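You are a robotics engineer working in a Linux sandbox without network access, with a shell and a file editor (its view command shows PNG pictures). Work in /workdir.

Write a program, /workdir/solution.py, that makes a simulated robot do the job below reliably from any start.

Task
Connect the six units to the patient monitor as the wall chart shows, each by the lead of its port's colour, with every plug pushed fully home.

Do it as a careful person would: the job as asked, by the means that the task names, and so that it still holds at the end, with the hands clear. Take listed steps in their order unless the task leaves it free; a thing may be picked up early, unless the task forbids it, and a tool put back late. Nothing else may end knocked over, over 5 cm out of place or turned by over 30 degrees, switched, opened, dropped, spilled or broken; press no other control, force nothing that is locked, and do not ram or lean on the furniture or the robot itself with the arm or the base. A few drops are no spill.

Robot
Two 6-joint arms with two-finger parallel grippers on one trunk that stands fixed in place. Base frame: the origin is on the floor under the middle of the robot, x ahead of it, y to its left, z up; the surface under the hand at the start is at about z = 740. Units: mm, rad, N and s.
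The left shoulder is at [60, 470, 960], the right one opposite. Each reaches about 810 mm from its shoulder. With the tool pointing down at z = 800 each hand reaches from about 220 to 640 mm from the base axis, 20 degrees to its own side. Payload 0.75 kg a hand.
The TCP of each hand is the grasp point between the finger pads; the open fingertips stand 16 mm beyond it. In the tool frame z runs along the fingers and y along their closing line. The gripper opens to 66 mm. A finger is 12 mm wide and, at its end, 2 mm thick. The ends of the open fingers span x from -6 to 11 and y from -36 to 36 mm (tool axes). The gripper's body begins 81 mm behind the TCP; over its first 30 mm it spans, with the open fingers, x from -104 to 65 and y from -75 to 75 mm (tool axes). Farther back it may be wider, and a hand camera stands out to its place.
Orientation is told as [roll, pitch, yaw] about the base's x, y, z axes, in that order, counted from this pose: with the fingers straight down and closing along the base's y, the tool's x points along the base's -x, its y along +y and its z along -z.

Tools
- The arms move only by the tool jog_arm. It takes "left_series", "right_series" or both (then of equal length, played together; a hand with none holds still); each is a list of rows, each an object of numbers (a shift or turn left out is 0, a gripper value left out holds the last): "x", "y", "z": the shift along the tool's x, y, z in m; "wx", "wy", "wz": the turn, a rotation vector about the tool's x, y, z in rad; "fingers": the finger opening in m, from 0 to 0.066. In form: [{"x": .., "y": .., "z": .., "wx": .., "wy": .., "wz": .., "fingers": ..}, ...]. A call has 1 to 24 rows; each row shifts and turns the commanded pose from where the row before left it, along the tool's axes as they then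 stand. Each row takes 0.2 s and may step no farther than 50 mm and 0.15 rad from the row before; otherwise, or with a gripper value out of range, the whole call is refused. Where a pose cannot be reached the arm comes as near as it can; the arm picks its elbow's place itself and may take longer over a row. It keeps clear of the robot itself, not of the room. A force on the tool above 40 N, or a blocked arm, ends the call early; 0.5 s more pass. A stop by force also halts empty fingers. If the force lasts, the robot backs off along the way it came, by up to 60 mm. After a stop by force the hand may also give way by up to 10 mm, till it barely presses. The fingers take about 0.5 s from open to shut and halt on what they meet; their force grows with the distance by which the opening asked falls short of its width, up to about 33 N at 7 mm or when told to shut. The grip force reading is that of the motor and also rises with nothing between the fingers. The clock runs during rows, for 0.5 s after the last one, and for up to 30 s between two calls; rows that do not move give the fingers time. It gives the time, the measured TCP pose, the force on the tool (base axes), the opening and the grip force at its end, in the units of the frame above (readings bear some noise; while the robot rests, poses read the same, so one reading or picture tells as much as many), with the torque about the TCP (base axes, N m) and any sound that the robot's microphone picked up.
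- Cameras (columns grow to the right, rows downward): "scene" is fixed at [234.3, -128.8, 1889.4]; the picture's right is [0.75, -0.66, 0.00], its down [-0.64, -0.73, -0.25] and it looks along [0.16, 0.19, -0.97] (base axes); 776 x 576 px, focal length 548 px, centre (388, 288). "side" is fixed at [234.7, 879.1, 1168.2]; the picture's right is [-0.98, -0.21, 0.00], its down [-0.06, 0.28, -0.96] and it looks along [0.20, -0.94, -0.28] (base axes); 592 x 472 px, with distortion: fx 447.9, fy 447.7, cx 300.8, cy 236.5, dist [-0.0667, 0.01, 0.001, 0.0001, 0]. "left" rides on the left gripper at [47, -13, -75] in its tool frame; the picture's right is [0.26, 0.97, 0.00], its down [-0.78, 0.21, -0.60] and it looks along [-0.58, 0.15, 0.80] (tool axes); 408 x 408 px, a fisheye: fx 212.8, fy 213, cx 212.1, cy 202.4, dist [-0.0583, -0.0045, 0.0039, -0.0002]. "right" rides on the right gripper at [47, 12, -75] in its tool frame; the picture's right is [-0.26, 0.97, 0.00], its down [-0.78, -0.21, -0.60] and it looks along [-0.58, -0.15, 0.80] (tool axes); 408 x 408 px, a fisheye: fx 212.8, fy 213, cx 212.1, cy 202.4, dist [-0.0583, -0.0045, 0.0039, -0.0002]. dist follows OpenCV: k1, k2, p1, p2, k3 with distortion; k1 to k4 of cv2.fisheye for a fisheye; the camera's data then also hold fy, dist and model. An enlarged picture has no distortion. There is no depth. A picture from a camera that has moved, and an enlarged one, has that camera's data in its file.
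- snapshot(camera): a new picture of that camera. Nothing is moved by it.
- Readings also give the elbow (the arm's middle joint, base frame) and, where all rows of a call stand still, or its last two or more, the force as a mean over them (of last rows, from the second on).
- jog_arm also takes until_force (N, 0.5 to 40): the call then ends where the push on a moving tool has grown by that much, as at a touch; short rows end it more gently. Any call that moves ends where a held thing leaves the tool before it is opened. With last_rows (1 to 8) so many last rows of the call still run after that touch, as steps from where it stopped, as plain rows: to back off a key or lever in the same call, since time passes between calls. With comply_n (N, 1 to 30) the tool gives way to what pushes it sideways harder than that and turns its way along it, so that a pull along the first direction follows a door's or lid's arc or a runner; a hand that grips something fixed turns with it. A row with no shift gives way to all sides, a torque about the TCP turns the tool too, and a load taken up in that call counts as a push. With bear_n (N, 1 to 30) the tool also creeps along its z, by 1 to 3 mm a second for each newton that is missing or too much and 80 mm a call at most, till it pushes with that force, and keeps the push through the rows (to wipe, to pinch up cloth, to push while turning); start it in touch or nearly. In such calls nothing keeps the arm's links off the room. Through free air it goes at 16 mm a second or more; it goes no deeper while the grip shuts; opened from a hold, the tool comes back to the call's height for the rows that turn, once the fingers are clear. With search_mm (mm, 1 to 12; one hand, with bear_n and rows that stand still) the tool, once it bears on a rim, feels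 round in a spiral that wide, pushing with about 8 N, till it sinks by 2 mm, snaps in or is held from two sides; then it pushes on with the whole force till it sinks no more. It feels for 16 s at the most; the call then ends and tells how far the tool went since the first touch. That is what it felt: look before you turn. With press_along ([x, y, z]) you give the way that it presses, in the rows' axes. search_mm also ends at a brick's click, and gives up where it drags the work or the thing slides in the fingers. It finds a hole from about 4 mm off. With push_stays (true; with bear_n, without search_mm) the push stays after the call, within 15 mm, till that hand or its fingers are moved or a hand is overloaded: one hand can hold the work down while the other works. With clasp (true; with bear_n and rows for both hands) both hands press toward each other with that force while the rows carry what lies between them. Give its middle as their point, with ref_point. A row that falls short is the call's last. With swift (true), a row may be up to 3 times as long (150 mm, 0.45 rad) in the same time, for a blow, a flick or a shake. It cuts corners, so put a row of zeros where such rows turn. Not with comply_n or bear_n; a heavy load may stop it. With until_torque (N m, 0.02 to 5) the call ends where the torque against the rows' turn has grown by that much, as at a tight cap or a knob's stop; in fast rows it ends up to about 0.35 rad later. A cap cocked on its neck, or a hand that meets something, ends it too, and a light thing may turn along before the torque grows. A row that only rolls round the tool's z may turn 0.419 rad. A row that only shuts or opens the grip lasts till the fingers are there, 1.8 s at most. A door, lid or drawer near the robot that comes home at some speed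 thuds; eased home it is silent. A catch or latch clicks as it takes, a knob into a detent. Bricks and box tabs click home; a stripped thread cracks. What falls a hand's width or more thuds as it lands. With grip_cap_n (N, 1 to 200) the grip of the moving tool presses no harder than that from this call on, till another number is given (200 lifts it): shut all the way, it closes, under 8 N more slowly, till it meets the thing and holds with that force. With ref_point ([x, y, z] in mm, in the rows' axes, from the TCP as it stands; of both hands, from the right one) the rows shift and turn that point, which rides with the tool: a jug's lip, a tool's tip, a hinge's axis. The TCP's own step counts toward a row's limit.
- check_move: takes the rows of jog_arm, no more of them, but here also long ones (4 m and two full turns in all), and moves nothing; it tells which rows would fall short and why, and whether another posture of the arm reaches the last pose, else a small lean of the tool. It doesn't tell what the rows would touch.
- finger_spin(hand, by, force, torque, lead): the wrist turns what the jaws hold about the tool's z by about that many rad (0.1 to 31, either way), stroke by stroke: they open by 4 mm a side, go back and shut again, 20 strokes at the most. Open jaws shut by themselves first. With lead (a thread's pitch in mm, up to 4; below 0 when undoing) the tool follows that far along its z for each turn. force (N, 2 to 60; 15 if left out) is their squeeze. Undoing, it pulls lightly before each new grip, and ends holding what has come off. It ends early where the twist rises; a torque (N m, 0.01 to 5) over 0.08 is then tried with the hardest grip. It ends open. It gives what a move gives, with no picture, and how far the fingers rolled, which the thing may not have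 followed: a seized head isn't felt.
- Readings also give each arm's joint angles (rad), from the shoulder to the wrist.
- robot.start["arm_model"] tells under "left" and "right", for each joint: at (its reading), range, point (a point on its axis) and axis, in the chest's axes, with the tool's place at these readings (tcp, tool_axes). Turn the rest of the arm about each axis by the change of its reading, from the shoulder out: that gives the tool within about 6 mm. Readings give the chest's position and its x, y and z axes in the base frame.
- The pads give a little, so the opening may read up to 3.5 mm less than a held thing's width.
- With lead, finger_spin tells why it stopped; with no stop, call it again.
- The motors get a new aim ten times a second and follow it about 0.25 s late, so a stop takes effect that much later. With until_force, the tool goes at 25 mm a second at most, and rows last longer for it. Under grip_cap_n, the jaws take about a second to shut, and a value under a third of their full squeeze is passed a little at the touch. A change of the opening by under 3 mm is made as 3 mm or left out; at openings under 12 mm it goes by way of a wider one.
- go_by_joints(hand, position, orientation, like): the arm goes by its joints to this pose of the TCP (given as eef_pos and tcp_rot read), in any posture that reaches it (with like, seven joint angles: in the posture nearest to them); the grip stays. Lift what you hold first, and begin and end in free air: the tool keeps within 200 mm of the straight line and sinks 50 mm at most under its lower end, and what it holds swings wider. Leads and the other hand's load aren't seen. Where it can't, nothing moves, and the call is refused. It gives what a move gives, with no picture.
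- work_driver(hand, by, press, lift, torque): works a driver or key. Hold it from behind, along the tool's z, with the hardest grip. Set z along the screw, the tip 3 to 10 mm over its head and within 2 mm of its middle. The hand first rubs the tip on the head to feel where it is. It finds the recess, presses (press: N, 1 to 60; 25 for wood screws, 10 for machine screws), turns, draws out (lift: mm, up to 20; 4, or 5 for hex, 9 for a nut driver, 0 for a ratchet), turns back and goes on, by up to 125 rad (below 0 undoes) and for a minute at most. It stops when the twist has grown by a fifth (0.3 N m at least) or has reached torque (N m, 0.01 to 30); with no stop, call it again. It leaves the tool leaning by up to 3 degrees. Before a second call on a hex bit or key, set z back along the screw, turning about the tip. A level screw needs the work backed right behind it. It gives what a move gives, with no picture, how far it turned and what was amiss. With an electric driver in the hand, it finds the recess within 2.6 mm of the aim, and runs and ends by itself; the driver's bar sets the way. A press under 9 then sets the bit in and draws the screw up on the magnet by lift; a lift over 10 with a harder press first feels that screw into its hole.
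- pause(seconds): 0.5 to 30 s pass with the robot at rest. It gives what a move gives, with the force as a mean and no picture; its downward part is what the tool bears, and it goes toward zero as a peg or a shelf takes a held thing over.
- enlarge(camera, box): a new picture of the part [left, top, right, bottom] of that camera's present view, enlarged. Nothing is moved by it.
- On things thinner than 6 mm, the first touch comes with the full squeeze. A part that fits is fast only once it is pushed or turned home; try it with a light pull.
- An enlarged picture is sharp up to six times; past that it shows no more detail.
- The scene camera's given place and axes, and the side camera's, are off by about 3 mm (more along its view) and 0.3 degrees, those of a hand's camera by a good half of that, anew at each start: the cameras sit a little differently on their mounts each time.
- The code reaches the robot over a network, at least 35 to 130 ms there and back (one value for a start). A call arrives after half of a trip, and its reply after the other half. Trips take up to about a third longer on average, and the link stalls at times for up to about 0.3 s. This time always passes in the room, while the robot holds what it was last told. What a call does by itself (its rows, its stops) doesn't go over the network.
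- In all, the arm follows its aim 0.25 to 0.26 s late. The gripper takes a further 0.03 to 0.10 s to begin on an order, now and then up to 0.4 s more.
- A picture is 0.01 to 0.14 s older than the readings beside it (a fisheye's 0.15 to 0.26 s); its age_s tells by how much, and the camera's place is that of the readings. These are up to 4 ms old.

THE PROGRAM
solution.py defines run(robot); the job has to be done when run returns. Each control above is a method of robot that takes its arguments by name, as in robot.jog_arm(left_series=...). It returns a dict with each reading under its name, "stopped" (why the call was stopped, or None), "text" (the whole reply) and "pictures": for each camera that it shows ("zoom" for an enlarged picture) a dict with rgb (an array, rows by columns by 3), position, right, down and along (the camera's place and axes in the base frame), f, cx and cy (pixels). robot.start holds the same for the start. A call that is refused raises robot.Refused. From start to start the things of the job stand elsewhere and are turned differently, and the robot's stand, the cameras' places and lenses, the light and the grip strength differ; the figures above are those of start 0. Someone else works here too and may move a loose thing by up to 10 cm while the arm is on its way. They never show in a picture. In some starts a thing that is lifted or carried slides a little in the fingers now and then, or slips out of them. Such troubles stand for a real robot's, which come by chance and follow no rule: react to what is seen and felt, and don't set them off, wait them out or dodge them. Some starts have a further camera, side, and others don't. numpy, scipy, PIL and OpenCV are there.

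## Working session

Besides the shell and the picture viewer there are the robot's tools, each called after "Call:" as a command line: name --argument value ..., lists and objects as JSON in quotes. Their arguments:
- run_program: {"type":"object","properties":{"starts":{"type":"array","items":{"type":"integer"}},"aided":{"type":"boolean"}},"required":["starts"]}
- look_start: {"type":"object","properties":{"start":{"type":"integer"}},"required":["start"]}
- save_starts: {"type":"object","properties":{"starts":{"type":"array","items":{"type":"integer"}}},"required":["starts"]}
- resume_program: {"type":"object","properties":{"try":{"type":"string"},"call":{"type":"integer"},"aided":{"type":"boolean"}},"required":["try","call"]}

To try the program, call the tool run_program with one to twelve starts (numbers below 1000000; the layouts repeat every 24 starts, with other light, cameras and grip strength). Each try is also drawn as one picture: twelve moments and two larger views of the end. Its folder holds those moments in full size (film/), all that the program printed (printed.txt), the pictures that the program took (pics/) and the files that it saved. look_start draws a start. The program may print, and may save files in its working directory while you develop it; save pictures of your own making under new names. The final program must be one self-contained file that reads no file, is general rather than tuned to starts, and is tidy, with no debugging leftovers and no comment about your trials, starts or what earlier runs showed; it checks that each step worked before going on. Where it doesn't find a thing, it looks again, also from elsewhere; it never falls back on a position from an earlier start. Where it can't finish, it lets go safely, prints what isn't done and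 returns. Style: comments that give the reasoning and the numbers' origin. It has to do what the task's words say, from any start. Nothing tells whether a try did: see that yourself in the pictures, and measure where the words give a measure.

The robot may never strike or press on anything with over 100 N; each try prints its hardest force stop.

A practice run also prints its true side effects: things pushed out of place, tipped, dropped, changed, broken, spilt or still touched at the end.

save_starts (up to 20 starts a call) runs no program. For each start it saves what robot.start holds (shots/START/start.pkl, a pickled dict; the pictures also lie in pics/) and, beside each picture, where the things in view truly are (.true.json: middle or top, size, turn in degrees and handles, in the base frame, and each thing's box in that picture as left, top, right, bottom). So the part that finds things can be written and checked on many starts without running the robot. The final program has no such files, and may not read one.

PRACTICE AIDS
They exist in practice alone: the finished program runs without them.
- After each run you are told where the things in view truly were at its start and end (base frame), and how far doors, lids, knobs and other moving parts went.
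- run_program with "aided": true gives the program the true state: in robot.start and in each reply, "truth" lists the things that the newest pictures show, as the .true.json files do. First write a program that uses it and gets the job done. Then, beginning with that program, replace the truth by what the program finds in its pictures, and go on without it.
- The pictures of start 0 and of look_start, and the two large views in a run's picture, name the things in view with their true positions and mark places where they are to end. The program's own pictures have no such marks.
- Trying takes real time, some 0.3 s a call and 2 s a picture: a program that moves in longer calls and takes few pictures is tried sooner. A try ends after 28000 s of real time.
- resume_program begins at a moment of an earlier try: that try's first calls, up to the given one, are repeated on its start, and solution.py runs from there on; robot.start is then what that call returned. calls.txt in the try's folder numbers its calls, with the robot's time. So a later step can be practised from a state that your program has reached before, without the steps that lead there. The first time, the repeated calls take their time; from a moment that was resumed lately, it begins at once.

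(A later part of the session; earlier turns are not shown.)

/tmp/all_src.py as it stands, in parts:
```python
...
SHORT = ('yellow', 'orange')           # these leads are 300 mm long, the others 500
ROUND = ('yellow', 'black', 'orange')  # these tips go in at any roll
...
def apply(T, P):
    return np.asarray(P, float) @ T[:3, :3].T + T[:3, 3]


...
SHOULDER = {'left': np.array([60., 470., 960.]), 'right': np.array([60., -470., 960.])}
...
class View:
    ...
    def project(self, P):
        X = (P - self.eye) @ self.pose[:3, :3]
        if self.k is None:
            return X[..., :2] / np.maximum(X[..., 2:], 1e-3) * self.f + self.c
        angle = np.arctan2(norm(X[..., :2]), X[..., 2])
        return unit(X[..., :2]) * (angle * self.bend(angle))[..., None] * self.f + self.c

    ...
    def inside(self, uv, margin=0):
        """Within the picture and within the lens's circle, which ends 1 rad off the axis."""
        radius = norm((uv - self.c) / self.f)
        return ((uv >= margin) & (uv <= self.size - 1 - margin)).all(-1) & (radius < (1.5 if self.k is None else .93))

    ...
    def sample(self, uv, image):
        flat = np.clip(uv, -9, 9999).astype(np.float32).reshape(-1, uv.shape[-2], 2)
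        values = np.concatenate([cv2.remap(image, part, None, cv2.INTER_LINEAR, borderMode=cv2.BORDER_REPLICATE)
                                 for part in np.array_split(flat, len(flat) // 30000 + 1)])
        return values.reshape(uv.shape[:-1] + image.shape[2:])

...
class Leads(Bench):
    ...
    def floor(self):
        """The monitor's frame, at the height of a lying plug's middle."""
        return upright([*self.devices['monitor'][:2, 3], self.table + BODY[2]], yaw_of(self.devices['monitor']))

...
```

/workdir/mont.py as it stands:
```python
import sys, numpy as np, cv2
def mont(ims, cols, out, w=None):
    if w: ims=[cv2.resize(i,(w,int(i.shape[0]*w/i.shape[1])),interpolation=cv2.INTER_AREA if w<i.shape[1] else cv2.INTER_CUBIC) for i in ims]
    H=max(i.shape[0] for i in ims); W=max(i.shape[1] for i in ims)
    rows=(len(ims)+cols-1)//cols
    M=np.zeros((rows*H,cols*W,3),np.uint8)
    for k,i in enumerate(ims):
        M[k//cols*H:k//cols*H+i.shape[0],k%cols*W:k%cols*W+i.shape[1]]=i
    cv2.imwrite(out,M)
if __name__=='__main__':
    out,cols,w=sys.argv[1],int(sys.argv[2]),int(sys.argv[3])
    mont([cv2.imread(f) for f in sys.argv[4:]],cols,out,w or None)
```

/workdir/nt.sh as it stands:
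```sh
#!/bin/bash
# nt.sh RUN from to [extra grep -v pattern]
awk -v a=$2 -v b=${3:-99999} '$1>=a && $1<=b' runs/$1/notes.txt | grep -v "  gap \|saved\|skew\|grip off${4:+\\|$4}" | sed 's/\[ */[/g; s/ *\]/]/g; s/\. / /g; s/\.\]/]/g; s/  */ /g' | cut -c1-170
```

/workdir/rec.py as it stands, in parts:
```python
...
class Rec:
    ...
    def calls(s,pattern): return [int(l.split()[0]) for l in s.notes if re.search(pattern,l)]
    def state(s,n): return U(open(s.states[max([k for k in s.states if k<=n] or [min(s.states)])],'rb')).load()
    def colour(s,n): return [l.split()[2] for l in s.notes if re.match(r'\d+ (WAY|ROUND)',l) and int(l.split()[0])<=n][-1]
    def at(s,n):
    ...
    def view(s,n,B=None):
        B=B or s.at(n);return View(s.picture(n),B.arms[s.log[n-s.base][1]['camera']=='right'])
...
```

View /workdir/v/a.png

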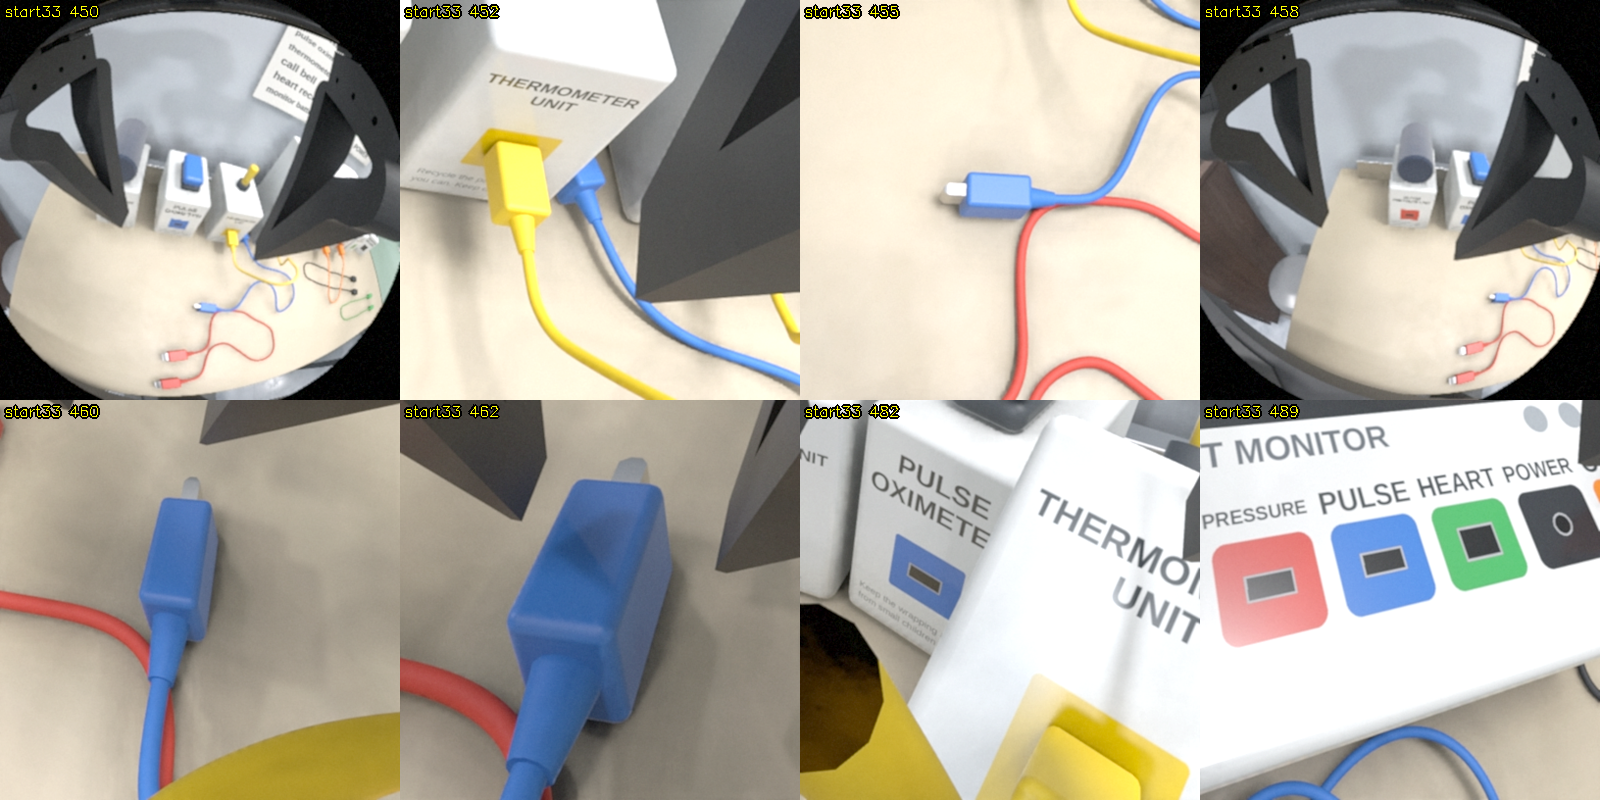

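```bash
cd /workdir && cat sv.py; for r in 39 37; do echo == $r; ./nt.sh 039_start$r 60 999 "  fit\|push\| port \|slack\|beside\| near \|standoff\|in hand\|CHECK.* 0.9\|CHECK.* 1.00 \[" | cut -c1-130; done
```

```text
"""sv.py cols width RUN:[calls] ...: surveys as plans centred on given y (call or (call,y))"""
from rec import *
def plan_of(R,n,yc,w,half=250):
    v=R.view(n)
    if yc is None: yc=v.on_level(v.c[None],745)[0,1]
    y,x=np.meshgrid(np.arange(yc+half,yc-half,-1.),np.arange(580,170,-1.));uv=v.project(np.stack([x,y,745+0*x],-1))
    im=(255*np.clip(v.sample(uv,v.rgb)[:,:,::-1]*v.inside(uv)[...,None]/235,0,1)**.8).astype(np.uint8)
    im=cv2.resize(im,(w,w*410//(2*half)),interpolation=cv2.INTER_AREA);cv2.putText(im,'%s %d y=%d'%(R.dir[-7:],n,yc),(4,14),0,.45,(0,255,255),1);return im
ims=[]
for a in sys.argv[3:]:
    run,cs=a.split(':');R=Rec(run);have=[i+R.base for i,(n,k,r) in enumerate(R.log) if n=='snapshot' and k['camera'] in SHOULDER]
    for c in eval(cs):
        c,y=c if isinstance(c,tuple) else (c,None)
        ims.append(plan_of(R,max(h for h in have if h<=c),y,int(sys.argv[2])))
mont(ims,int(sys.argv[1]),'v/a.png')
== 39
82 backed monitor [8.4 -0.3 -2.4]
98 backed monitor [9.1 -4.6 1.8]
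110 backed monitor [-1.6 -2.1 -1.7]
160 harm {'red>blu': 1.9, 'blu>yel': 0.6, 'gre>ora': 3.0, 'bla>gre': 1.2, 'bla>ora': 2.0, 'ora>yel': 0.5}
160 ORDER ('yellow', 'orange', 'blue', 'red', 'green', 'black')
168 WAY yellow yellow [350 131 746 2 -1 76] left [25 0 0 1] 
174 shut 16.8 of 18.0 1
199 HOME yellow yellow [32 -0.4 -0.8] roll 0
205 ROUND yellow monitor [523 146 748 -1 2 -34] left [30 0 12 4] [523 146 -14] pivot
212 shut 17.0 of 19.8 4
219 pivoted 17.8 3.1 [-1.3 0.8 0.7 -0.3 0.1 -0]
244 HOME yellow monitor [31.1 -1.1 -0.2] roll 0
254 ROUND orange orange [394 -29 748 -2 -1 -98] right [0 0 0 4] [350 -113 -98] pivot
261 shut 16.8 of 18.0 4
267 pivoted 17.8 3.0 [-0.4 -0.5 0.4 -0.2 -0.1 -0.2]
293 HOME orange orange [31.4 0.2 0.8] roll 0
299 TROUBLE the orange plug lies out of reach
303 TROUBLE the orange plug lies out of reach
318 TUG orange [490 -127 748 -1 0 -54] [465 -92 748 0 0 130] right [20 1 0 2] [396 -141 748 0 0 130]
326 cable 2.0
341 WAY orange monitor [461 -176 748 0 1 -35] right [45 0 0 1] 
344 TROUBLE the right arm was stopped: stopped in row 6 (right hand): the force on the tool passed its limit at 40 N (the readings
359 TUG orange [461 -176 748 0 1 -35] [415 -163 748 0 0 180] right [20 0 0 2] [404 -101 748 0 0 180]
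365 TROUBLE the right arm was stopped: stopped in row 4 (right hand): the force on the tool passed its limit at 63 N (the readings
373 WAY orange monitor [461 -175 748 -0 1 -36] right [45 0 0 1] 
378 TROUBLE the right arm was stopped: stopped (right hand): the force on the tool passed its limit at 52 N (the readings are from
396 TROUBLE the orange lead cannot be taken by its cable
403 WAY orange monitor [466 -176 741 95 0 -39] right [45 0 -90 1] 
405 WAY orange monitor [463 -177 753 97 -2 -38] right [45 0 -90 1] 
410 TROUBLE the right arm was stopped: stopped (right hand): the force on the tool passed its limit at 49 N (the readings are from
428 TUG orange [463 -177 753 97 -2 -38] [467 -144 748 0 0 0] right [20 0 0 2] [440 -59 748 0 0 0]
436 cable 14.6
445 WAY orange monitor [454 -157 751 90 0 -43] right [45 0 -90 1] 
448 TROUBLE the right arm was stopped: stopped in row 6 (right hand): the force on the tool passed its limit at 41 N (the readings
== 37
79 backed monitor [13.3 -4.4 -6.9]
95 backed monitor [6.2 -3.1 -0.4]
109 backed monitor [-0.1 -0.9 -2.6]
149 harm {'yel>ora': 0.6, 'red>blu': 2.0, 'blu>red': 2.0, 'gre>bla': 1.6, 'gre>ora': 2.0, 'bla>ora': 2.0}
149 ORDER ('orange', 'yellow', 'blue', 'red', 'black', 'green')
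156 ROUND orange orange [423 -55 745 0 -0 -97] right [0 0 0 4] [398 -88 -97] pivot
162 shut 16.9 of 18.0 4
169 pivoted 17.9 3.1 [0.4 1.3 -0.7 -0.2 0.1 -0.2]
192 HOME orange orange [32.2 -0.1 0.2] roll 0
198 WAY orange monitor [502 -111 746 -1 1 16] right [45 0 0 1] 
205 shut 16.9 of 18.0 1
227 HOME orange monitor [30 -0.2 -0.4] roll 0
236 ROUND yellow yellow [289 -52 745 1 -2 83] left [0 0 0 4] [321 43 83] pivot
243 shut 16.9 of 18.0 4
249 pivoted 17.9 3.4 [-0.2 0.6 -0.5 -0.2 -0.2 0.2]
273 HOME yellow yellow [29.6 3.5 2.2] roll 0
279 WAY yellow monitor [400 77 745 2 -1 -57] left [45 0 0 1] 
285 shut 16.9 of 18.0 1
307 STUCK yellow monitor [20.6 -0.7 -0.5] roll 0
313 CHECK yellow monitor 97 0.86 [-10.3 -0.3 -0 0.3 -0.1 0.5] 1.00
318 shut 16.9 of 18.0 5.0
328 AGAIN stuck
338 shut 16.9 of 18.0 5.0
345 AGAIN home
350 CHECK yellow monitor 101 0.89 [-0.4 0.1 -0 1.2 -0.1 -0.2] 1.00
355 WAY blue monitor [390 309 745 2 -0 66] left [45 0 0 1] 
361 shut 16.9 of 18.0 1
362 TROUBLE the left arm was stopped: stopped in row 6 (left hand): the held thing left the tool; the commanded pose is now the me
371 WAY blue monitor [386 315 746 2 -1 70] left [45 0 0 1] 
378 shut 16.9 of 18.0 1
394 HOME blue monitor [9.5 -0.1 0.4] roll 0
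402 WAY blue blue [347 306 745 1 -1 74] left [45 0 0 1] 
408 shut 16.9 of 18.0 1
425 HOME blue blue [10 -0.2 -0.1] roll 0
436 WAY red monitor [309 246 745 0 -1 64] left [45 0 0 1] 
442 shut 16.9 of 18.0 1
455 MISSED red monitor [0.6 -4.8 1.5] roll 0
474 HOME red monitor [9.7 -0.3 0.5] roll 0
482 ROUND red red [265 255 746 -0 1 81] left [-25 0 0 4] [291 289 81] pivot
488 shut 16.9 of 18.0 5.0
495 pivoted 17.9 2.6 [-0.8 -1.1 -0.1 -0 -0 -0.1]
516 HOME red red [10.9 4.8 0.2] roll 0
525 WAY black monitor [485 -356 748 -2 3 -66] right [45 0 0 1] 
532 shut 16.9 of 18.0 1
551 HOME black monitor [10.7 -0.9 -0.4] roll 0
559 WAY black black [441 -372 747 -2 1 -62] right [25 0 0 1] 
566 shut 16.9 of 18.0 1
583 HOME black black [10.6 -1.5 -0.2] roll 0
600 ROUND green monitor [524 -469 747 -2 -1 -125] right [20 0 0 4] [515 -405 -45] pivot
608 shut 16.9 of 18.0 4
615 pivoted 17.9 3.3 [-1.1 -0.1 0.2 0 -0.2 -0.4]
637 STUCK green monitor [11.6 -0.9 0.1] roll 0
649 shut 16.9 of 18.0 5.0
658 AGAIN stuck
663 CHECK green monitor 119 0.77 [-4 0.5 -0 -1 -0.1 -1] 1.00
669 shut 16.9 of 18.0 5.0
675 AGAIN stuck
688 ROUND green green [510 -253 748 -41 28 -149] right [0 0 26 4] [476 -227 -69] pivot
691 TROUBLE the green plug is no longer where it was
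704 ROUND green green [508 -256 752 43 23 -149] right [20 0 -13 4] [444 -234 -89] pivot
707 TROUBLE the green plug is no longer where it was
723 TUG green [508 -256 752 43 23 -149] [545 -248 746 0 0 20] right [45 0 0 2] [497 -194 746 0 0 20]
728 TROUBLE the right arm was stopped: stopped in row 4 (right hand): the force on the tool passed its limit at 50 N (the readings
740 ROUND green green [505 -260 761 -63 27 -151] right [0 0 33 4] [505 -260 -51] pivot
743 TROUBLE the green plug is no longer where it was
759 TUG green [505 -260 761 -63 27 -151] [542 -251 746 0 0 20] right [20 0 0 2] [477 -220 746 0 0 20]
765 TROUBLE the right arm was stopped: stopped (right hand): the force on the tool passed its limit at 50 N (the readings are from
774 WAY green green [509 -251 745 9 29 -128] right [25 0 0 1] 
777 ROUND green green [502 -254 756 -48 21 -130] right [-25 0 33 4] [468 -228 -90] pivot
779 TROUBLE the green plug is no longer where it was
795 TUG green [502 -254 756 -48 21 -130] [531 -235 746 0 0 40] right [45 0 0 2] [483 -181 746 0 0 40]
804 cable 14.6
815 ROUND green green [459 -196 745 94 20 -148] right [20 0 -64 4] [459 -196 112] pivot
822 shut 12.9 of 19.2 4
830 pivoted 13.9 2.7 [-0.2 -0.3 0.4 -0 0 0]
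835 TROUBLE the green plug is not seen in the fingers
```

```bash
cd /workdir && OMP_NUM_THREADS=1 python3 sv.py 4 400 "039_start39:[(58,-330),(166,50),(204,50),(252,-100),(298,-200),(336,-200),(371,-200),(401,-200)]" "039_start37:[(56,-330),(523,-300),(557,-300),(598,-300),(686,-300),(737,-300),(773,-300),(812,-300)]"
```

```text
(no output)
```

View /workdir/v/a.png

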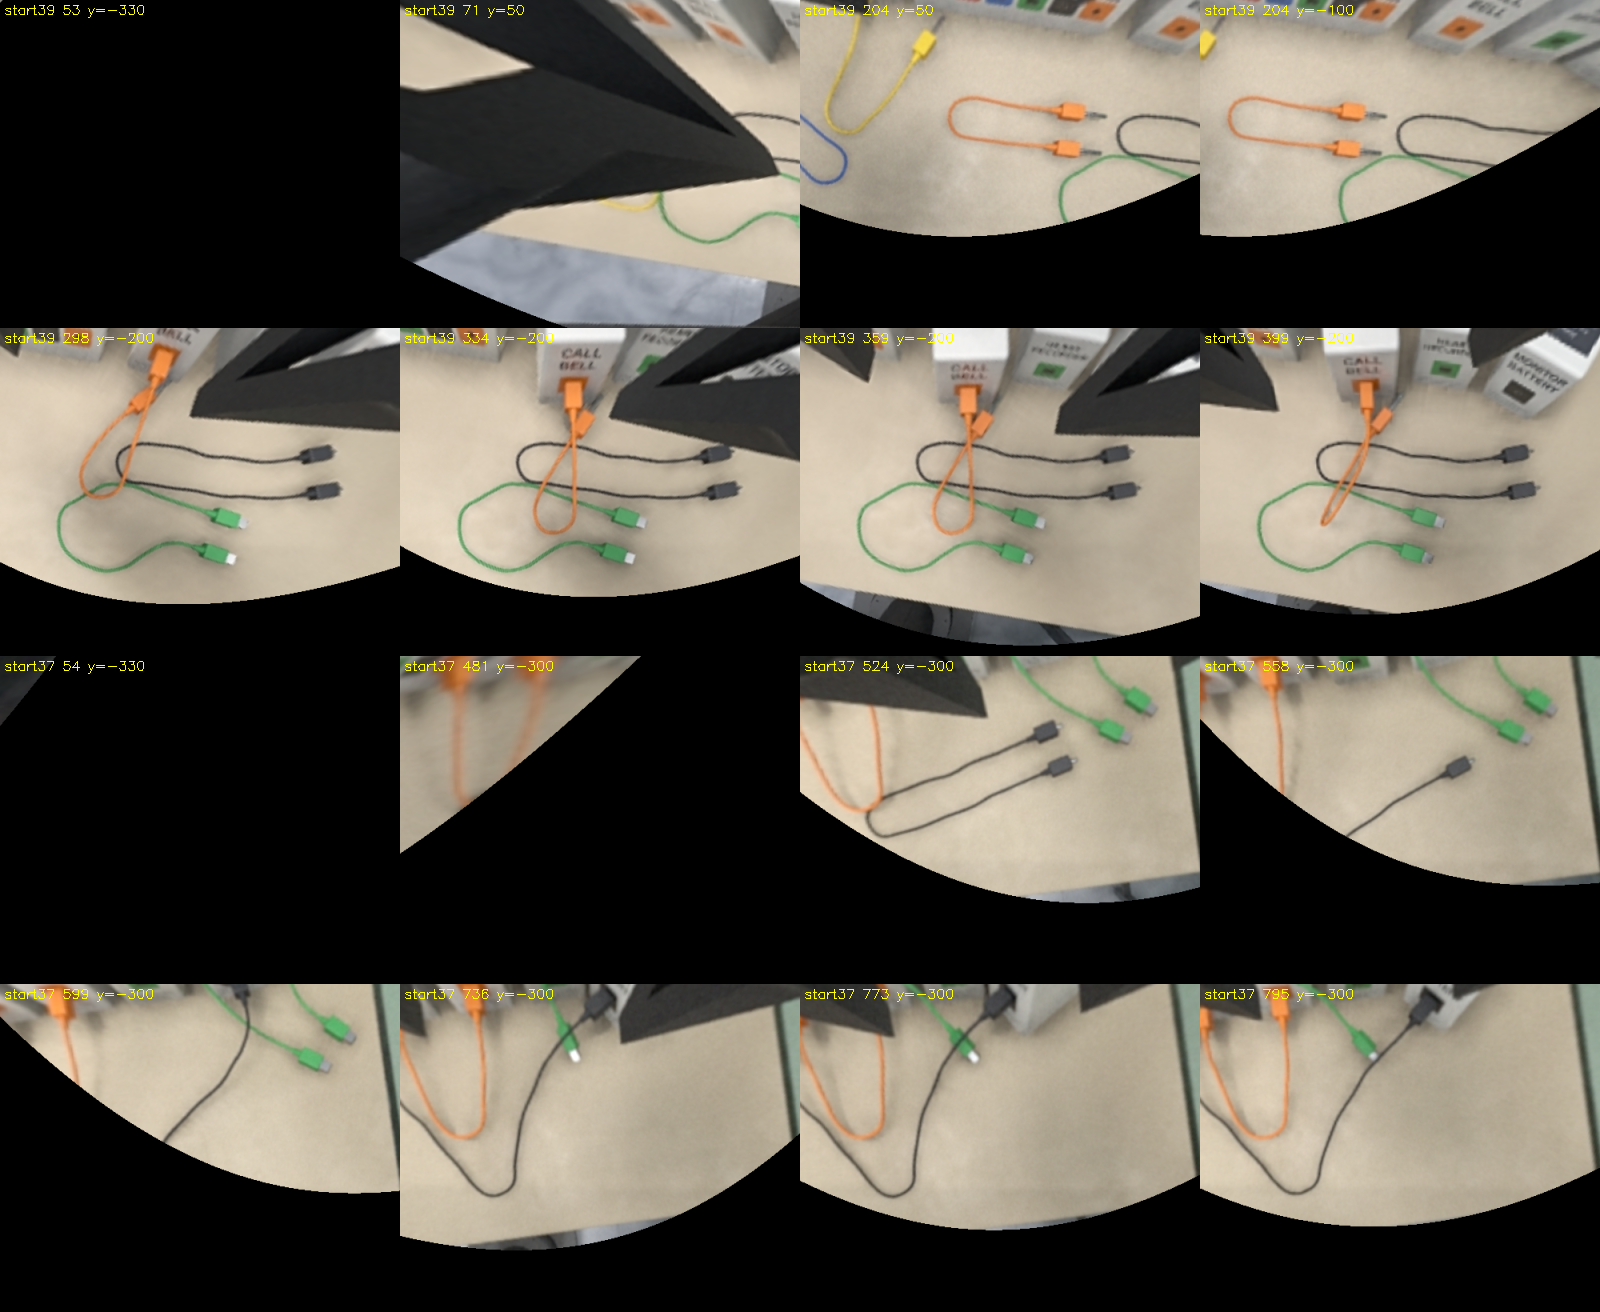

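```bash
cd /workdir && cat > g1.py <<'E'
"""g1.py colour runs...: before/after plans round the first plug-in"""
from rec import *
def plan_of(R,n,yc,w,half=210):
    v=R.view(n);B=R.state(n);F=B.floor()
    y,x=np.meshgrid(np.arange(yc+half,yc-half,-1.),np.arange(20,-300,-1.));uv=v.project(apply(F,np.stack([x,y,0*x],-1)))
    im=(255*np.clip(v.sample(uv,v.rgb)[:,:,::-1]*v.inside(uv)[...,None]/235,0,1)**.8).astype(np.uint8)
    im=cv2.resize(im,(w,w*320//(2*half)),interpolation=cv2.INTER_AREA);cv2.putText(im,'%s %d'%(R.dir[-11:],n),(4,w*320//(2*half)-6),0,.45,(0,0,255),1);return im
col=sys.argv[1];ims=[]
for run in sys.argv[2:]:
    R=Rec(run);have=[i+R.base for i,(n,k,r) in enumerate(R.log) if n=='snapshot' and k['camera'] in SHOULDER]
    w=R.calls(r'(WAY|ROUND) '+col);h=R.calls(r'(HOME|STUCK) '+col)
    if not h: continue
    yc={'orange':-40,'yellow':40,'blue':200,'red':200}.get(col,-200);half=210 if col in SHORT else 280
    ims+=[plan_of(R,max(n for n in have if n<=w[0]),yc,266,half),plan_of(R,min(n for n in have if n>h[0]),yc,266,half)]
mont(ims,6,'v/a.png')
E
OMP_NUM_THREADS=1 python3 g1.py orange $(ls runs | grep ^039); cp v/a.png v/b.png; OMP_NUM_THREADS=1 python3 g1.py yellow $(ls runs | grep ^039)
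```

```text
(no output)
```

View /workdir/v/b.png

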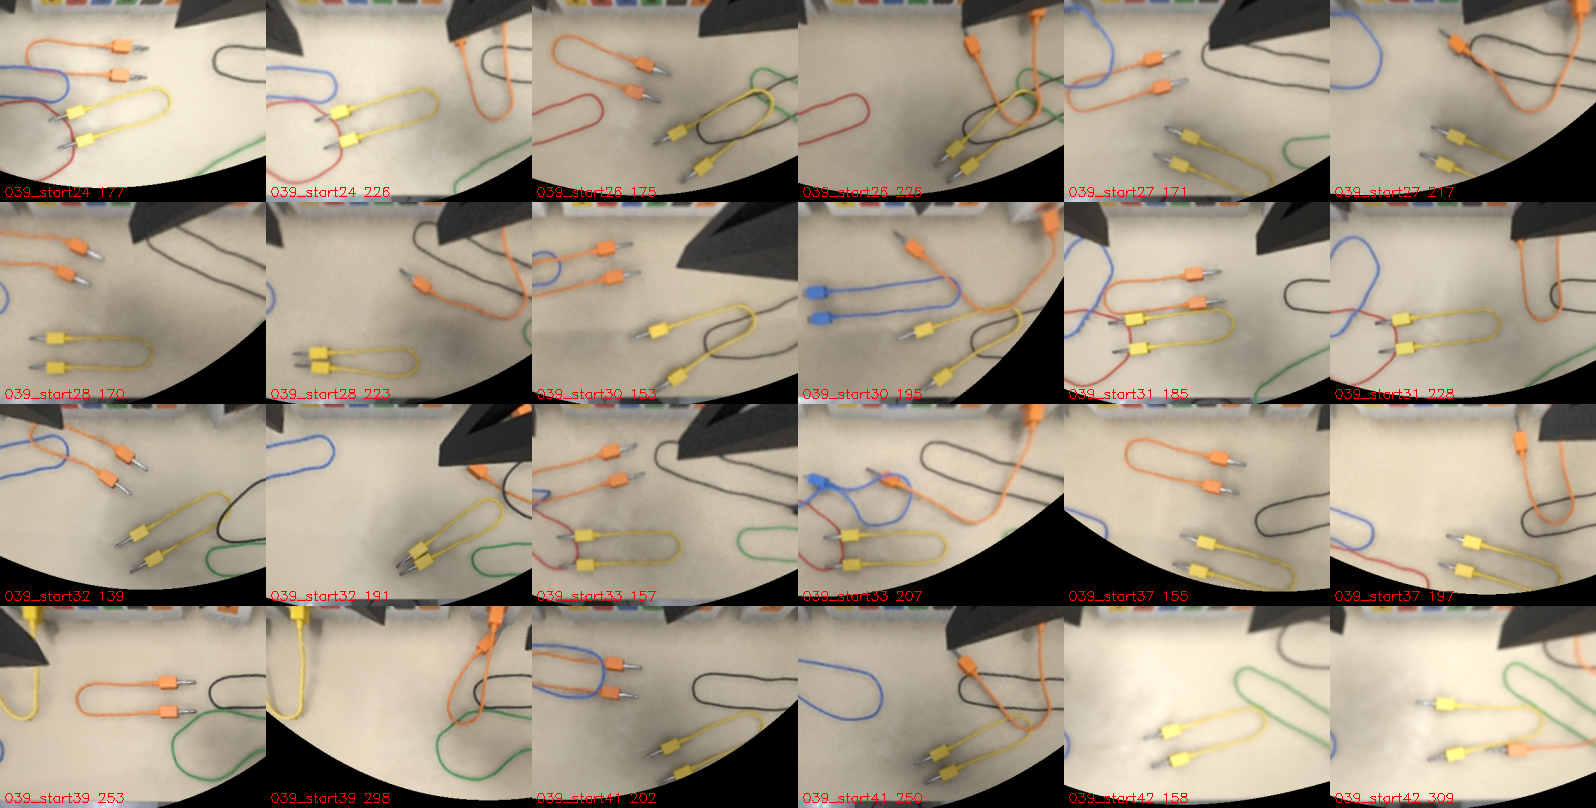

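View /workdir/v/a.png

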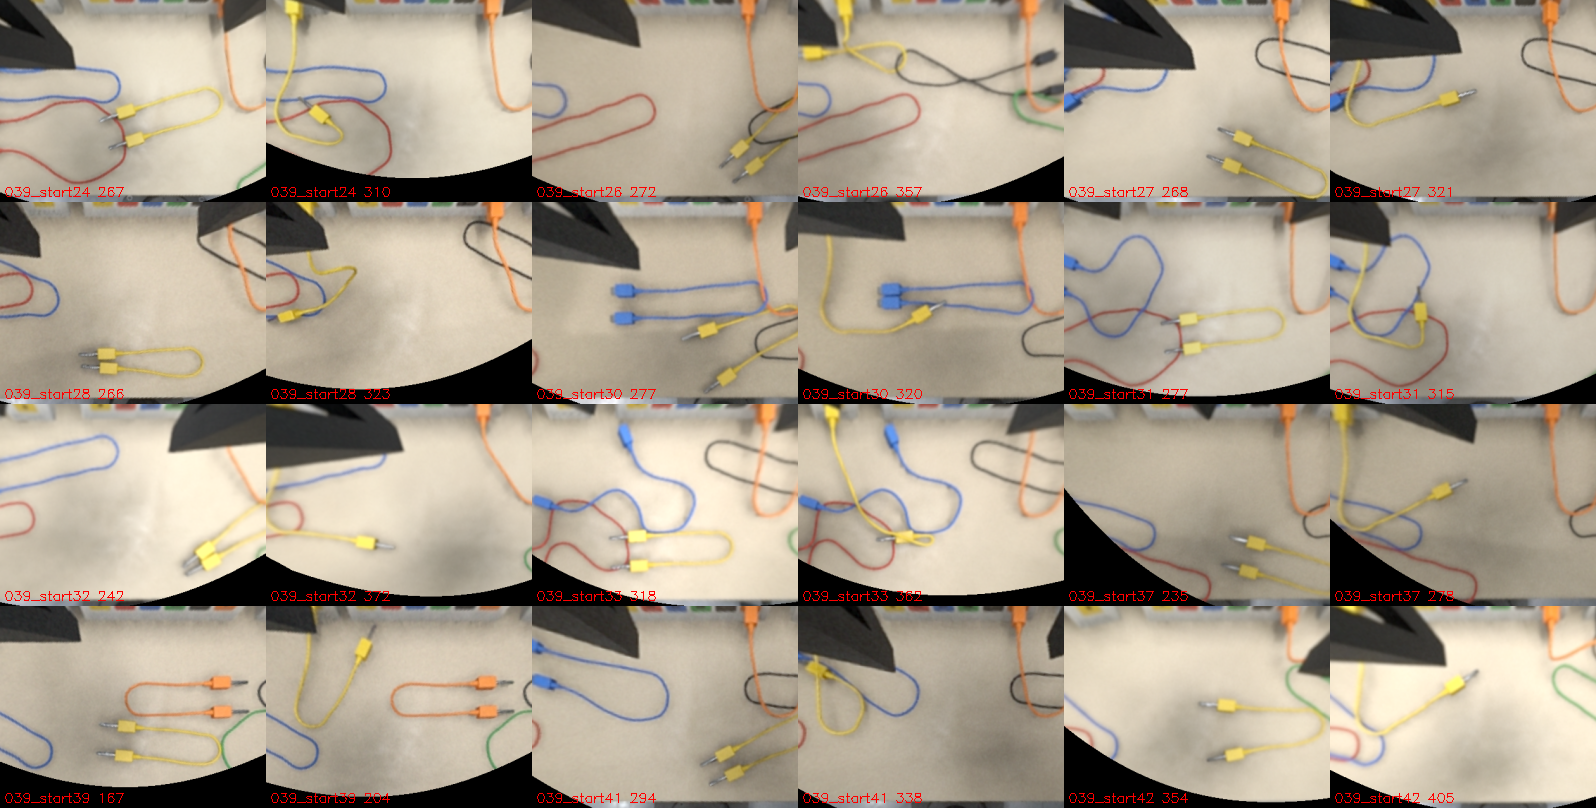

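```bash
cd /workdir && P="  fit\|push\| port \|slack\|beside\| near \|standoff\|in hand\|pivoted\|backed\|shut 16\|shut 17.0"; for r in 32 41 42; do echo == $r; ./nt.sh 039_start$r 60 999 "$P\|CHECK.* 0.9\|CHECK.* 1.00 \[" | cut -c1-110; done; for r in 27 30; do echo == $r; ./nt.sh 039_start$r 170 270 "$P" | cut -c1-110; done
```

```text
== 32
69 ROUND black off [442 -263 748 -1 -0 -120] right [20 0 0 4] [364 -392 -100]
120 harm {'yel>ora': 2.0, 'red>blu': 2.1, 'blu>ora': 0.2, 'gre>yel': 0.6, 'gre>bla': 0.4, 'gre>ora': 1.3, 'bla
120 ORDER ('orange', 'yellow', 'blue', 'red', 'green', 'black')
140 ROUND orange orange [428 46 748 -2 -1 -119] right [-25 0 0 4] [407 -47 -59] pivot
186 HOME orange orange [30.5 -4.3 0.3] roll 0
195 WAY orange monitor [459 -114 747 2 -1 57] right [45 0 0 1] 
226 HOME orange monitor [32.3 1.1 0.7] roll 0
242 ROUND yellow yellow [306 -47 744 1 2 125] left [0 0 -12 4] [327 46 105] pivot
251 shut 0.0 of 19.8 5.0
251 TROUBLE the fingers shut on 0 mm, not on the yellow plug alone
269 ROUND yellow yellow [327 -33 745 0 -2 133] left [0 0 -12 4] [405 95 93] pivot
276 TROUBLE something lies under the fingers
298 TUG yellow [327 -33 745 0 -2 133] [365 -72 747 0 0 140] right [20 0 0 2] [424 -66 747 0 0 140]
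308 cable 2.6
321 ROUND yellow yellow [332 -61 740 3 0 138] left [0 0 0 4] [329 -31 -102] pivot
367 HOME yellow yellow [29.4 2.6 2.7] roll 0
373 WAY yellow monitor [318 130 743 0 -1 -94] left [45 0 0 1] 
405 HOME yellow monitor [28.7 -0.5 0.6] roll 0
413 ROUND blue monitor [419 336 748 1 1 110] left [0 0 -12 4] [419 336 70] pivot
431 ASKEW [476 82 747 0 0 6]
441 ASKEW [474 79 747 0 0 6]
450 ASKEW [474 80 747 0 0 6]
463 WAY blue monitor [475 80 747 1 1 2] left [45 0 0 1] 
486 HOME blue monitor [9.6 0.6 0.5] roll 0
494 WAY blue blue [381 296 746 -2 -1 71] left [45 0 0 1] 
519 HOME blue blue [11.2 0.2 0] roll 0
527 WAY red monitor [312 491 746 -0 -1 104] left [45 0 0 1] 
551 HOME red monitor [9.6 0.2 0.4] roll 0
559 WAY red red [275 437 747 0 1 93] left [45 0 0 1] 
584 HOME red red [11.7 -1.6 -0] roll 0
610 WAY green monitor [373 -338 747 2 -0 -77] right [45 0 0 1] 
637 HOME green monitor [14.3 0.4 -0.3] roll 0
645 WAY green green [346 -275 748 -1 2 -97] right [25 0 0 1] 
673 HOME green green [16.2 -0.3 1.3] roll 0
693 WAY black monitor [483 -100 751 88 -1 -3] right [45 0 -90 1] 
700 shut 12.8 of 14.0 1
717 HOME black monitor [11.3 0 0.1] roll 0
754 WAY black black [417 -190 760 -55 21 -46] right [25 0 55 1] 
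757 WAY black black [420 -186 750 90 0 -53] right [25 0 -90 1] 
763 shut 12.8 of 14.0 1
790 HOME black black [13.4 1.2 -0.1] roll 0
797 CHECK black black 111 0.71 [-0.3 0.1 -0.3 -93 -0 -0.1] 1.00
801 CHECK green green 83 0.69 [0.3 -1.2 0 0.5 0.1 0.8] 1.00
803 CHECK orange orange 136 0.88 [-0.9 0.3 -0.1 -2.1 0 -0.5] 1.00
== 41
77 ROUND green off [358 -581 744 -2 -1 -126] right [20 0 0 4] [268 -566 -106]
196 harm {'yel>ora': 2.0, 'red>blu': 2.0, 'red>ora': 1.5, 'blu>ora': 3.0, 'gre>bla': 4.0}
196 ORDER ('orange', 'yellow', 'blue', 'red', 'black', 'green')
204 ROUND orange orange [417 -62 744 0 0 -103] right [0 0 0 4] [384 -89 -103] pivot
245 HOME orange orange [31.2 -1.1 1.7] roll 0
251 WAY orange monitor [447 -208 745 1 5 34] right [45 0 0 1] 
281 HOME orange monitor [30.5 0.4 -0.8] roll 0
295 WAY yellow yellow [280 -163 742 3 -1 109] right [45 0 0 1] 
329 STUCK yellow yellow [25 16 3.6] roll 30
335 CHECK yellow yellow 97 0.85 [-4.9 0.3 0.2 28 -0.1 0] 1.00
335 TROUBLE the yellow plug in the yellow unit cannot be reached
339 WAY yellow monitor [473 110 740 16 1 60] right [45 0 -16 1] 
370 HOME yellow monitor [30.8 0.3 -0.5] roll 0
400 ROUND blue monitor [509 150 744 -1 1 67] left [0 1 -20 4] [440 66 47] 
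408 shut 17.2 of 20.6 4
420 ROUND blue blue [445 81 744 2 -0 69] left [20 0 0 4] [448 111 69] pivot
453 HOME blue blue [11.5 0.6 1.3] roll 0
459 TROUBLE the blue plug lies out of reach
463 TROUBLE the blue plug lies out of reach
478 TUG blue [536 122 744 1 1 -1] [490 122 745 0 0 0] left [45 0 0 2] [436 188 745 0 0 0]
485 cable 2.3
505 ROUND blue monitor [488 183 743 -1 1 7] left [20 0 0 4] [420 99 87] 
521 ROUND blue monitor [486 221 744 0 2 78] left [0 0 -12 4] [402 -12 98] 
536 ROUND blue monitor [414 7 738 -0 0 -140] right [0 0 0 4] [384 10 100] pivot
559 ASKEW [486 -102 745 0 0 -5]
568 ASKEW [483 -102 745 0 0 -6]
577 ASKEW [483 -101 745 0 0 -6]
588 ROUND blue monitor [474 -56 749 90 13 21] right [45 0 -75 4] [474 -56 21] pivot
594 shut 13.0 of 17.3 4
605 TROUBLE the blue plug is not seen in the fingers
627 TUG blue [474 -56 749 90 13 21] [426 -76 745 0 0 0] right [20 0 0 2] [355 12 745 0 0 0]
636 cable 2.6
645 WAY blue monitor [415 21 747 -57 -1 18] right [45 0 27 1] 
652 shut 0.0 of 21.0 1
652 TROUBLE the fingers shut on 0 mm, not on the blue plug alone
671 TUG blue [415 21 747 -57 -1 18] [376 -10 745 0 0 60] right [20 0 0 2] [342 53 745 0 0 60]
678 TROUBLE something lies under the fingers
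688 ROUND red monitor [497 363 744 2 -0 64] left [20 1 0 4] [437 71 104] 
708 ROUND red monitor [468 110 743 1 2 7] right [30 0 28 4] [432 53 7] pivot
717 shut 3.4 of 21.1 5.0
717 TROUBLE the fingers shut on 3 mm, not on the red plug alone
== 42
63 ROUND blue off [384 389 745 -4 3 102] left [20 0 0 4] [297 453 102]
151 harm {'yel>ora': 2.0, 'red>blu': 1.6, 'red>ora': 2.0, 'blu>ora': 2.0}
151 ORDER ('orange', 'yellow', 'blue', 'red', 'black', 'green')
159 ROUND orange orange [407 326 746 -11 -1 -145] left [0 0 0 4] [299 -67 -65] 
167 ASKEW None
183 WAY orange orange [325 102 746 -5 2 53] right [35 0 0 1] 
187 WAY orange orange [325 109 757 -13 0 53] right [45 0 0 1] 
189 TROUBLE the orange plug is no longer where it was
206 TUG orange [325 109 757 -13 0 53] [299 70 747 0 0 60] right [20 0 0 2] [362 -48 747 0 0 60]
213 TROUBLE something lies under the fingers
223 WAY orange orange [312 99 746 0 2 42] right [45 0 0 1] 
227 TROUBLE the orange plug is no longer where it was
244 TUG orange [312 99 746 0 2 42] [272 61 747 0 0 50] left [20 1 0 2] [336 -57 747 0 0 50]
253 cable 1.6
268 WAY orange orange [354 -9 749 3 -2 21] right [45 0 0 1] 
303 HOME orange orange [35.1 1.4 0.1] roll 0
310 WAY orange monitor [317 -58 748 -1 4 95] right [45 0 0 1] 
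345 HOME orange monitor [30 0.8 -0.3] roll 30
355 ROUND yellow yellow [309 41 744 1 -0 105] left [0 0 0 4] [309 41 85] pivot
400 HOME yellow yellow [31 1.3 1] roll 0
406 WAY yellow monitor [415 117 746 0 -1 -55] left [45 0 0 1] 
436 HOME yellow monitor [30.2 0.9 0.3] roll 0
445 WAY blue monitor [434 409 747 2 -2 78] left [45 0 0 1] 
468 HOME blue monitor [9.8 0.5 0.5] roll 0
482 WAY blue blue [295 409 746 -1 1 108] left [25 0 0 1] 
507 HOME blue blue [11.2 0.5 0.4] roll 0
515 WAY red monitor [371 512 746 2 0 81] left [45 0 0 1] 
538 HOME red monitor [9.7 0.6 0.7] roll 0
547 WAY red red [332 484 746 3 -1 88] left [25 0 0 1] 
569 HOME red red [8.8 0.5 1] roll 0
578 ROUND black monitor [481 -349 748 -1 -2 -112] right [0 0 12 4] [481 -349 -52] pivot
597 ASKEW [391 2 747 0 0 22]
622 HOME black monitor [9.6 -0.4 0.3] roll 0
630 WAY black black [436 -321 749 -2 3 -94] right [45 0 0 1] 
655 HOME black black [14 4.4 0.3] roll 0
664 ROUND green monitor [346 -241 747 0 1 -118] right [20 1 0 4] [429 -57 -78] 
686 ROUND green monitor [447 -70 742 6 -27 -46] left [20 0 0 4] [416 -41 -26] pivot
690 WAY green monitor [446 -71 748 0 -1 -39] left [45 0 0 1] 
696 shut 0.0 of 18.0 1
696 TROUBLE the fingers shut on 0 mm, not on the green plug alone
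708 WAY green green [316 -175 747 -1 1 -82] right [45 0 0 1] 
730 HOME green green [14.6 0.2 0] roll 0
737 ROUND green monitor [476 -46 748 2 1 33] left [30 0 -28 4] [443 13 13] pivot
745 TROUBLE something lies under the fingers
752 ROUND green monitor [477 -47 747 1 1 33] left [30 0 -28 4] [416 -20 13] pivot
757 TROUBLE something lies under the fingers
777 TUG green [477 -47 747 1 1 33] [432 -79 747 0 0 30] right [20 0 0 2] [375 -141 747 0 0 30]
786 cable 3.0
795 ROUND green monitor [442 -104 747 2 1 37] right [20 0 0 4] [381 -77 -83] 
800 TROUBLE something lies under the fingers
== 27
172 ROUND orange orange [403 43 747 -3 -1 -81] right [-25 0 0 4] [388 -76 -81] pivot
212 HOME orange orange [32.7 -1.8 0.2] roll 0
218 WAY orange monitor [461 -13 752 -19 -1 46] right [45 0 0 1] 
220 WAY orange monitor [462 -10 753 -21 11 39] right [45 0 0 1] 
254 STUCK orange monitor [24.6 1.7 -0.5] roll 30
259 CHECK orange monitor 138 0.91 [-6.5 0.6 -0.1 29.9 0.1 -0.5] 1.00
259 TROUBLE the orange plug in the monitor cannot be reached
269 ROUND yellow yellow [276 33 741 -66 -12 61] left [0 0 90 4] [293 61 61] pivot
== 30
187 STUCK orange orange [23.2 -14.7 2] roll -30
192 CHECK orange orange 139 0.90 [-10.2 0.1 -0.1 -29.8 -0 -0] 1.00
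192 TROUBLE the orange plug in the orange unit cannot be reached
196 WAY orange monitor [441 88 745 -1 2 47] left [45 0 0 1] 
226 STUCK orange monitor [22.9 0.6 0.4] roll 0
231 CHECK orange monitor 106 0.93 [-7.6 -0.2 -0 -0.2 -0.1 0.2] 1.00
247 AGAIN stuck
252 CHECK orange monitor 99 0.88 [-7.6 -0.3 -0 0.4 -0.1 0.5] 1.00
268 AGAIN stuck
```

```bash
cd /workdir && ./nt.sh 039_start32 413 452 "  fit"; ./nt.sh 039_start41 536 560 "  fit"; echo; grep " port monitor" runs/039_start32/notes.txt | awk '$1>200' | sed 's/  */ /g' | cut -c1-100 | head -20; ./nt.sh 039_start32 665 720 "  fit\|push"; ./nt.sh 039_start30 208 268 "  fit"
```

```text
413 ROUND blue monitor [419 336 748 1 1 110] left [0 0 -12 4] [419 336 70] pivot
415 standoff 147 0.99 [1.3 1.4 -0.9 -2.3 0.4 0] [417 337 747 -1 2 110]
415 beside 0.12
417 near 103 0.99 [-0.5 0.4 1.1 0.5 -1.1 -0.1] [417.1 336.1 748.2 -0.5 0.5 109.9]
420 shut 16.7 of 19.8 4
427 pivoted 17.6 3.6 [0.1 -0.5 -0.6 0.2 -0.2 -0]
431 in hand 111 0.99 [1.9 0.9 4.5 -0.9 -9.6 0] 16.7
431 ASKEW [476 82 747 0 0 6]
437 pivoted 17.6 3.7 [0.1 0.3 0.4 0.1 -0 -0.4]
441 in hand 108 0.96 [0.1 0.9 3.7 -1 -9.4 0] 16.7
441 ASKEW [474 79 747 0 0 6]
446 pivoted 17.6 4.2 [-0.4 0.7 -0.6 -0.2 -0.3 -0.1]
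450 in hand 110 0.99 [-0.3 0.9 4.9 -0.7 -9.6 -0.2] 16.7
450 ASKEW [474 80 747 0 0 6]
536 ROUND blue monitor [414 7 738 -0 0 -140] right [0 0 0 4] [384 10 100] pivot
541 standoff 94 0.89 [4.3 0.3 6.3 1.3 -0 -0.3] [411 4 744 1 0 -140]
541 beside 0.09
543 near 92 0.89 [0.1 0.1 0.3 -0.5 -0.5 0.1] [410.6 3.6 744.4 0.3 -0.1 -140.3]
546 shut 16.9 of 18.0 4
554 pivoted 17.9 2.7 [-0.5 0.5 0.5 -0 -0.1 0.3]
559 in hand 112 0.99 [3.3 0.2 3.2 0.2 -15.3 0.5] 16.9
559 ASKEW [486 -102 745 0 0 -5]

207 port monitor 147 0.97 [ 0.26 0.25 1.25 -0.08 0.13 -0.17]
386 port monitor 159 1.00 [-0.77 1.6 0.61 -0.03 -0.04 0.26]
474 port monitor 233 0.93 [ 0.33 -0.79 -0.24 -0.1 -0.05 -0.03]
539 port monitor 157 0.92 [-0.22 0.11 0.22 -0.05 -0.05 0.03]
623 port monitor 176 0.80 [ 0.62 -0.27 -0.14 -0.02 0.07 -0.29]
704 port monitor 141 0.88 [-0.16 0.06 -0.05 -0.05 0.08 -0.02]
805 port monitor 5 0.04 [-0.83 -0.24 -0.27 0.02 -0.01 -0.1 ]
805 port monitor 8 0.06 [-4.19 1.76 -0.34 0. -0. -3.26]
805 port monitor 9 0.07 [ -4.48 -0.62 -0.57 -0.02 -0.01 -10.26]
807 port monitor 16 0.07 [ 2.43 -0.23 -0.2 -0.02 0.01 0. ]
807 port monitor 13 0.06 [ 1.82 -0.61 -0.15 -0.02 0.01 0.89]
807 port monitor 15 0.07 [ 2.63 -0.24 -0.22 -0.02 0.01 -0.07]
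807 port monitor 38 0.18 [ -6.5 -53.56 -0.1 -0.06 0.01 0.57]
807 port monitor 42 0.20 [ -6.66 -53.9 -0.1 -0. 0.01 1.64]
807 port monitor 42 0.20 [ -6.39 -53.85 -0.09 0.01 0.01 1.36]
809 port monitor 18 0.08 [ 1.67 1.42 -1.01 0.01 0. 0.1 ]
809 port monitor 22 0.10 [-1.31 2.88 -1.06 0. 0.01 3.99]
809 port monitor 20 0.09 [-5.76 2.16 -1.09 0.01 0. 8.1 ]
809 port monitor 23 0.08 [-22.79 -64.34 -1.03 -0.07 -0. 0.8 ]
809 port monitor 35 0.09 [-29.6 -63.27 -1.11 -0.01 0.01 5.6 ]
673 HOME green green [16.2 -0.3 1.3] roll 0
678 port black 96 1.00 [2.82 0.63 1.87 -0.01 0.07 0.31]
693 WAY black monitor [483 -100 751 88 -1 -3] right [45 0 -90 1] 
695 standoff 86 1.00 [2.4 -1.2 0.3 1.6 0.7 -0.5] [485 -100 750 90 -0 -2]
695 beside 0.11
697 near 65 0.90 [-0.1 0.4 0.1 -0 -0 -0.5] [484.9 -100.4 750.4 90.1 0.1 -2]
700 shut 12.8 of 14.0 1
703 in hand 87 0.87 [1.7 1.2 0.1 0.4 -0.3 0.7] 12.8
704 port monitor 141 0.88 [-0.16 0.06 -0.05 -0.05 0.08 -0.02]
717 HOME black monitor [11.3 0 0.1] roll 0
214 push 4 2 [4.3 0.9 0.3 0.2 -0 -0.1] [-6 8 3] 1.00 17.0
215 push 4 2 [9.9 0.8 0.5 0.2 -0.2 -0] [-6 7 3] 1.00 17.0
216 push 4 2 [12.4 0.5 0.2 -0.2 0.1 0.4] [-12 13 6] 1.00 17.0
217 push 4 2 [15.1 0.5 0.3 -0.2 0.2 0.4] [-11 12 5] 1.00 17.0
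218 push 4 2 [17.4 0.5 0.2 -0 0.2 0.4] [-10 12 6] 1.00 17.0
219 push 4 2 [18.8 0.4 0.4 -0.3 0.3 0.5] [-15 16 8] 1.00 17.0
220 push 1.5 7 [19.1 0.7 0.5 -0.1 0.2 0.7] [-18 14 6] 1.00 17.0
221 push 1.5 12 [19.7 0.9 0.2 -0 0.1 0.6] [-21 13 6] 1.00 17.0
222 push 1.5 17 [20.6 0.8 0.4 0 -0 0.5] [-27 17 7] 0.90 17.0
223 push 0.5 20 [20.7 0.8 0.4 -0.1 -0 0.6] [-26 13 5] 0.77 17.0
224 push 0.5 23 [20.7 0.9 0.4 -0 -0 0.7] [-29 17 4] 0.67 17.0
225 push 0.5 26 [20.8 0.8 0.4 -0.1 -0 0.7] [-30 17 4] 0.59 17.0
226 STUCK orange monitor [22.9 0.6 0.4] roll 0
231 port monitor 211 1.00 [-0.03 0.07 -0.01 0.04 -0.13 0.08]
231 CHECK orange monitor 106 0.93 [-7.6 -0.2 -0 -0.2 -0.1 0.2] 1.00
237 shut 16.6 of 18.0 5.0
238 push 4 2 [22.5 0 -0.1 0.1 0.2 -0] [-9 7 -0] 1.00 16.6
239 push 1.5 7 [22.4 0.1 -0.1 0.1 0.3 -0] [-6 -4 -1] 1.00 16.6
240 push 1.5 12 [22.4 0.3 0.1 0.1 0.3 -0] [-15 5 -2] 1.00 16.6
241 push 1.5 17 [22.4 0.3 0.3 -0 0.3 -0.1] [-18 3 -3] 0.90 16.6
242 push 1.5 20 [22.4 0.3 0.3 -0 0.3 -0.1] [-21 9 -2] 0.76 16.6
243 push 1.5 23 [22.4 0.4 0.2 -0 0.3 -0] [-26 13 -2] 0.66 16.6
244 push 0.5 26 [22.5 0.3 0.2 -0.3 0.3 0.2] [-25 8 -4] 0.59 16.6
245 push 1.5 29 [22.5 0.3 0.2 -0.3 0.3 0.2] [-31 20 -3] 0.52 16.6
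246 push 0.5 32 [22.5 0.3 0.3 -0.4 0.3 0.2] [-30 15 -5] 0.48 16.6
247 AGAIN stuck
252 port monitor 170 1.00 [0.08 0.2 0.04 0.06 -0.12 -0.01]
252 CHECK orange monitor 99 0.88 [-7.6 -0.3 -0 0.4 -0.1 0.5] 1.00
258 shut 16.6 of 18.0 5.0
259 push 4 2 [22.7 0 0.1 -0 -0 -0] [-5 4 0] 1.00 16.6
260 push 1.5 7 [22.7 0.1 0.2 0 0.1 -0.1] [-9 2 1] 1.00 16.6
261 push 1.5 12 [22.7 0.2 0.3 -0 0.1 -0.1] [-11 -1 -1] 1.00 16.6
262 push 1.5 17 [22.8 0.2 0.4 -0 0.1 -0.1] [-14 -1 -0] 0.89 16.6
263 push 1.5 20 [22.9 0.2 0.4 -0 0.1 -0.1] [-22 9 0] 0.76 16.6
264 push 1.5 23 [22.9 -0.1 0.7 -0 0.1 -0.1] [-21 8 -1] 0.66 16.6
265 push 1.5 26 [22.9 -0.1 0.7 -0 0.1 -0.1] [-24 11 -1] 0.58 16.6
266 push 1.5 29 [23 -0.1 0.7 -0 0.1 -0.1] [-27 14 -1] 0.52 16.6
267 push 0.5 32 [23.1 -0.2 0.7 -0.1 0.1 -0.1] [-28 15 -2] 0.47 16.6
268 push 0.5 35 [23.2 -0.3 0.7 -0.2 0.1 -0.1] [-31 16 -3] 0.43 16.6
268 AGAIN stuck
```

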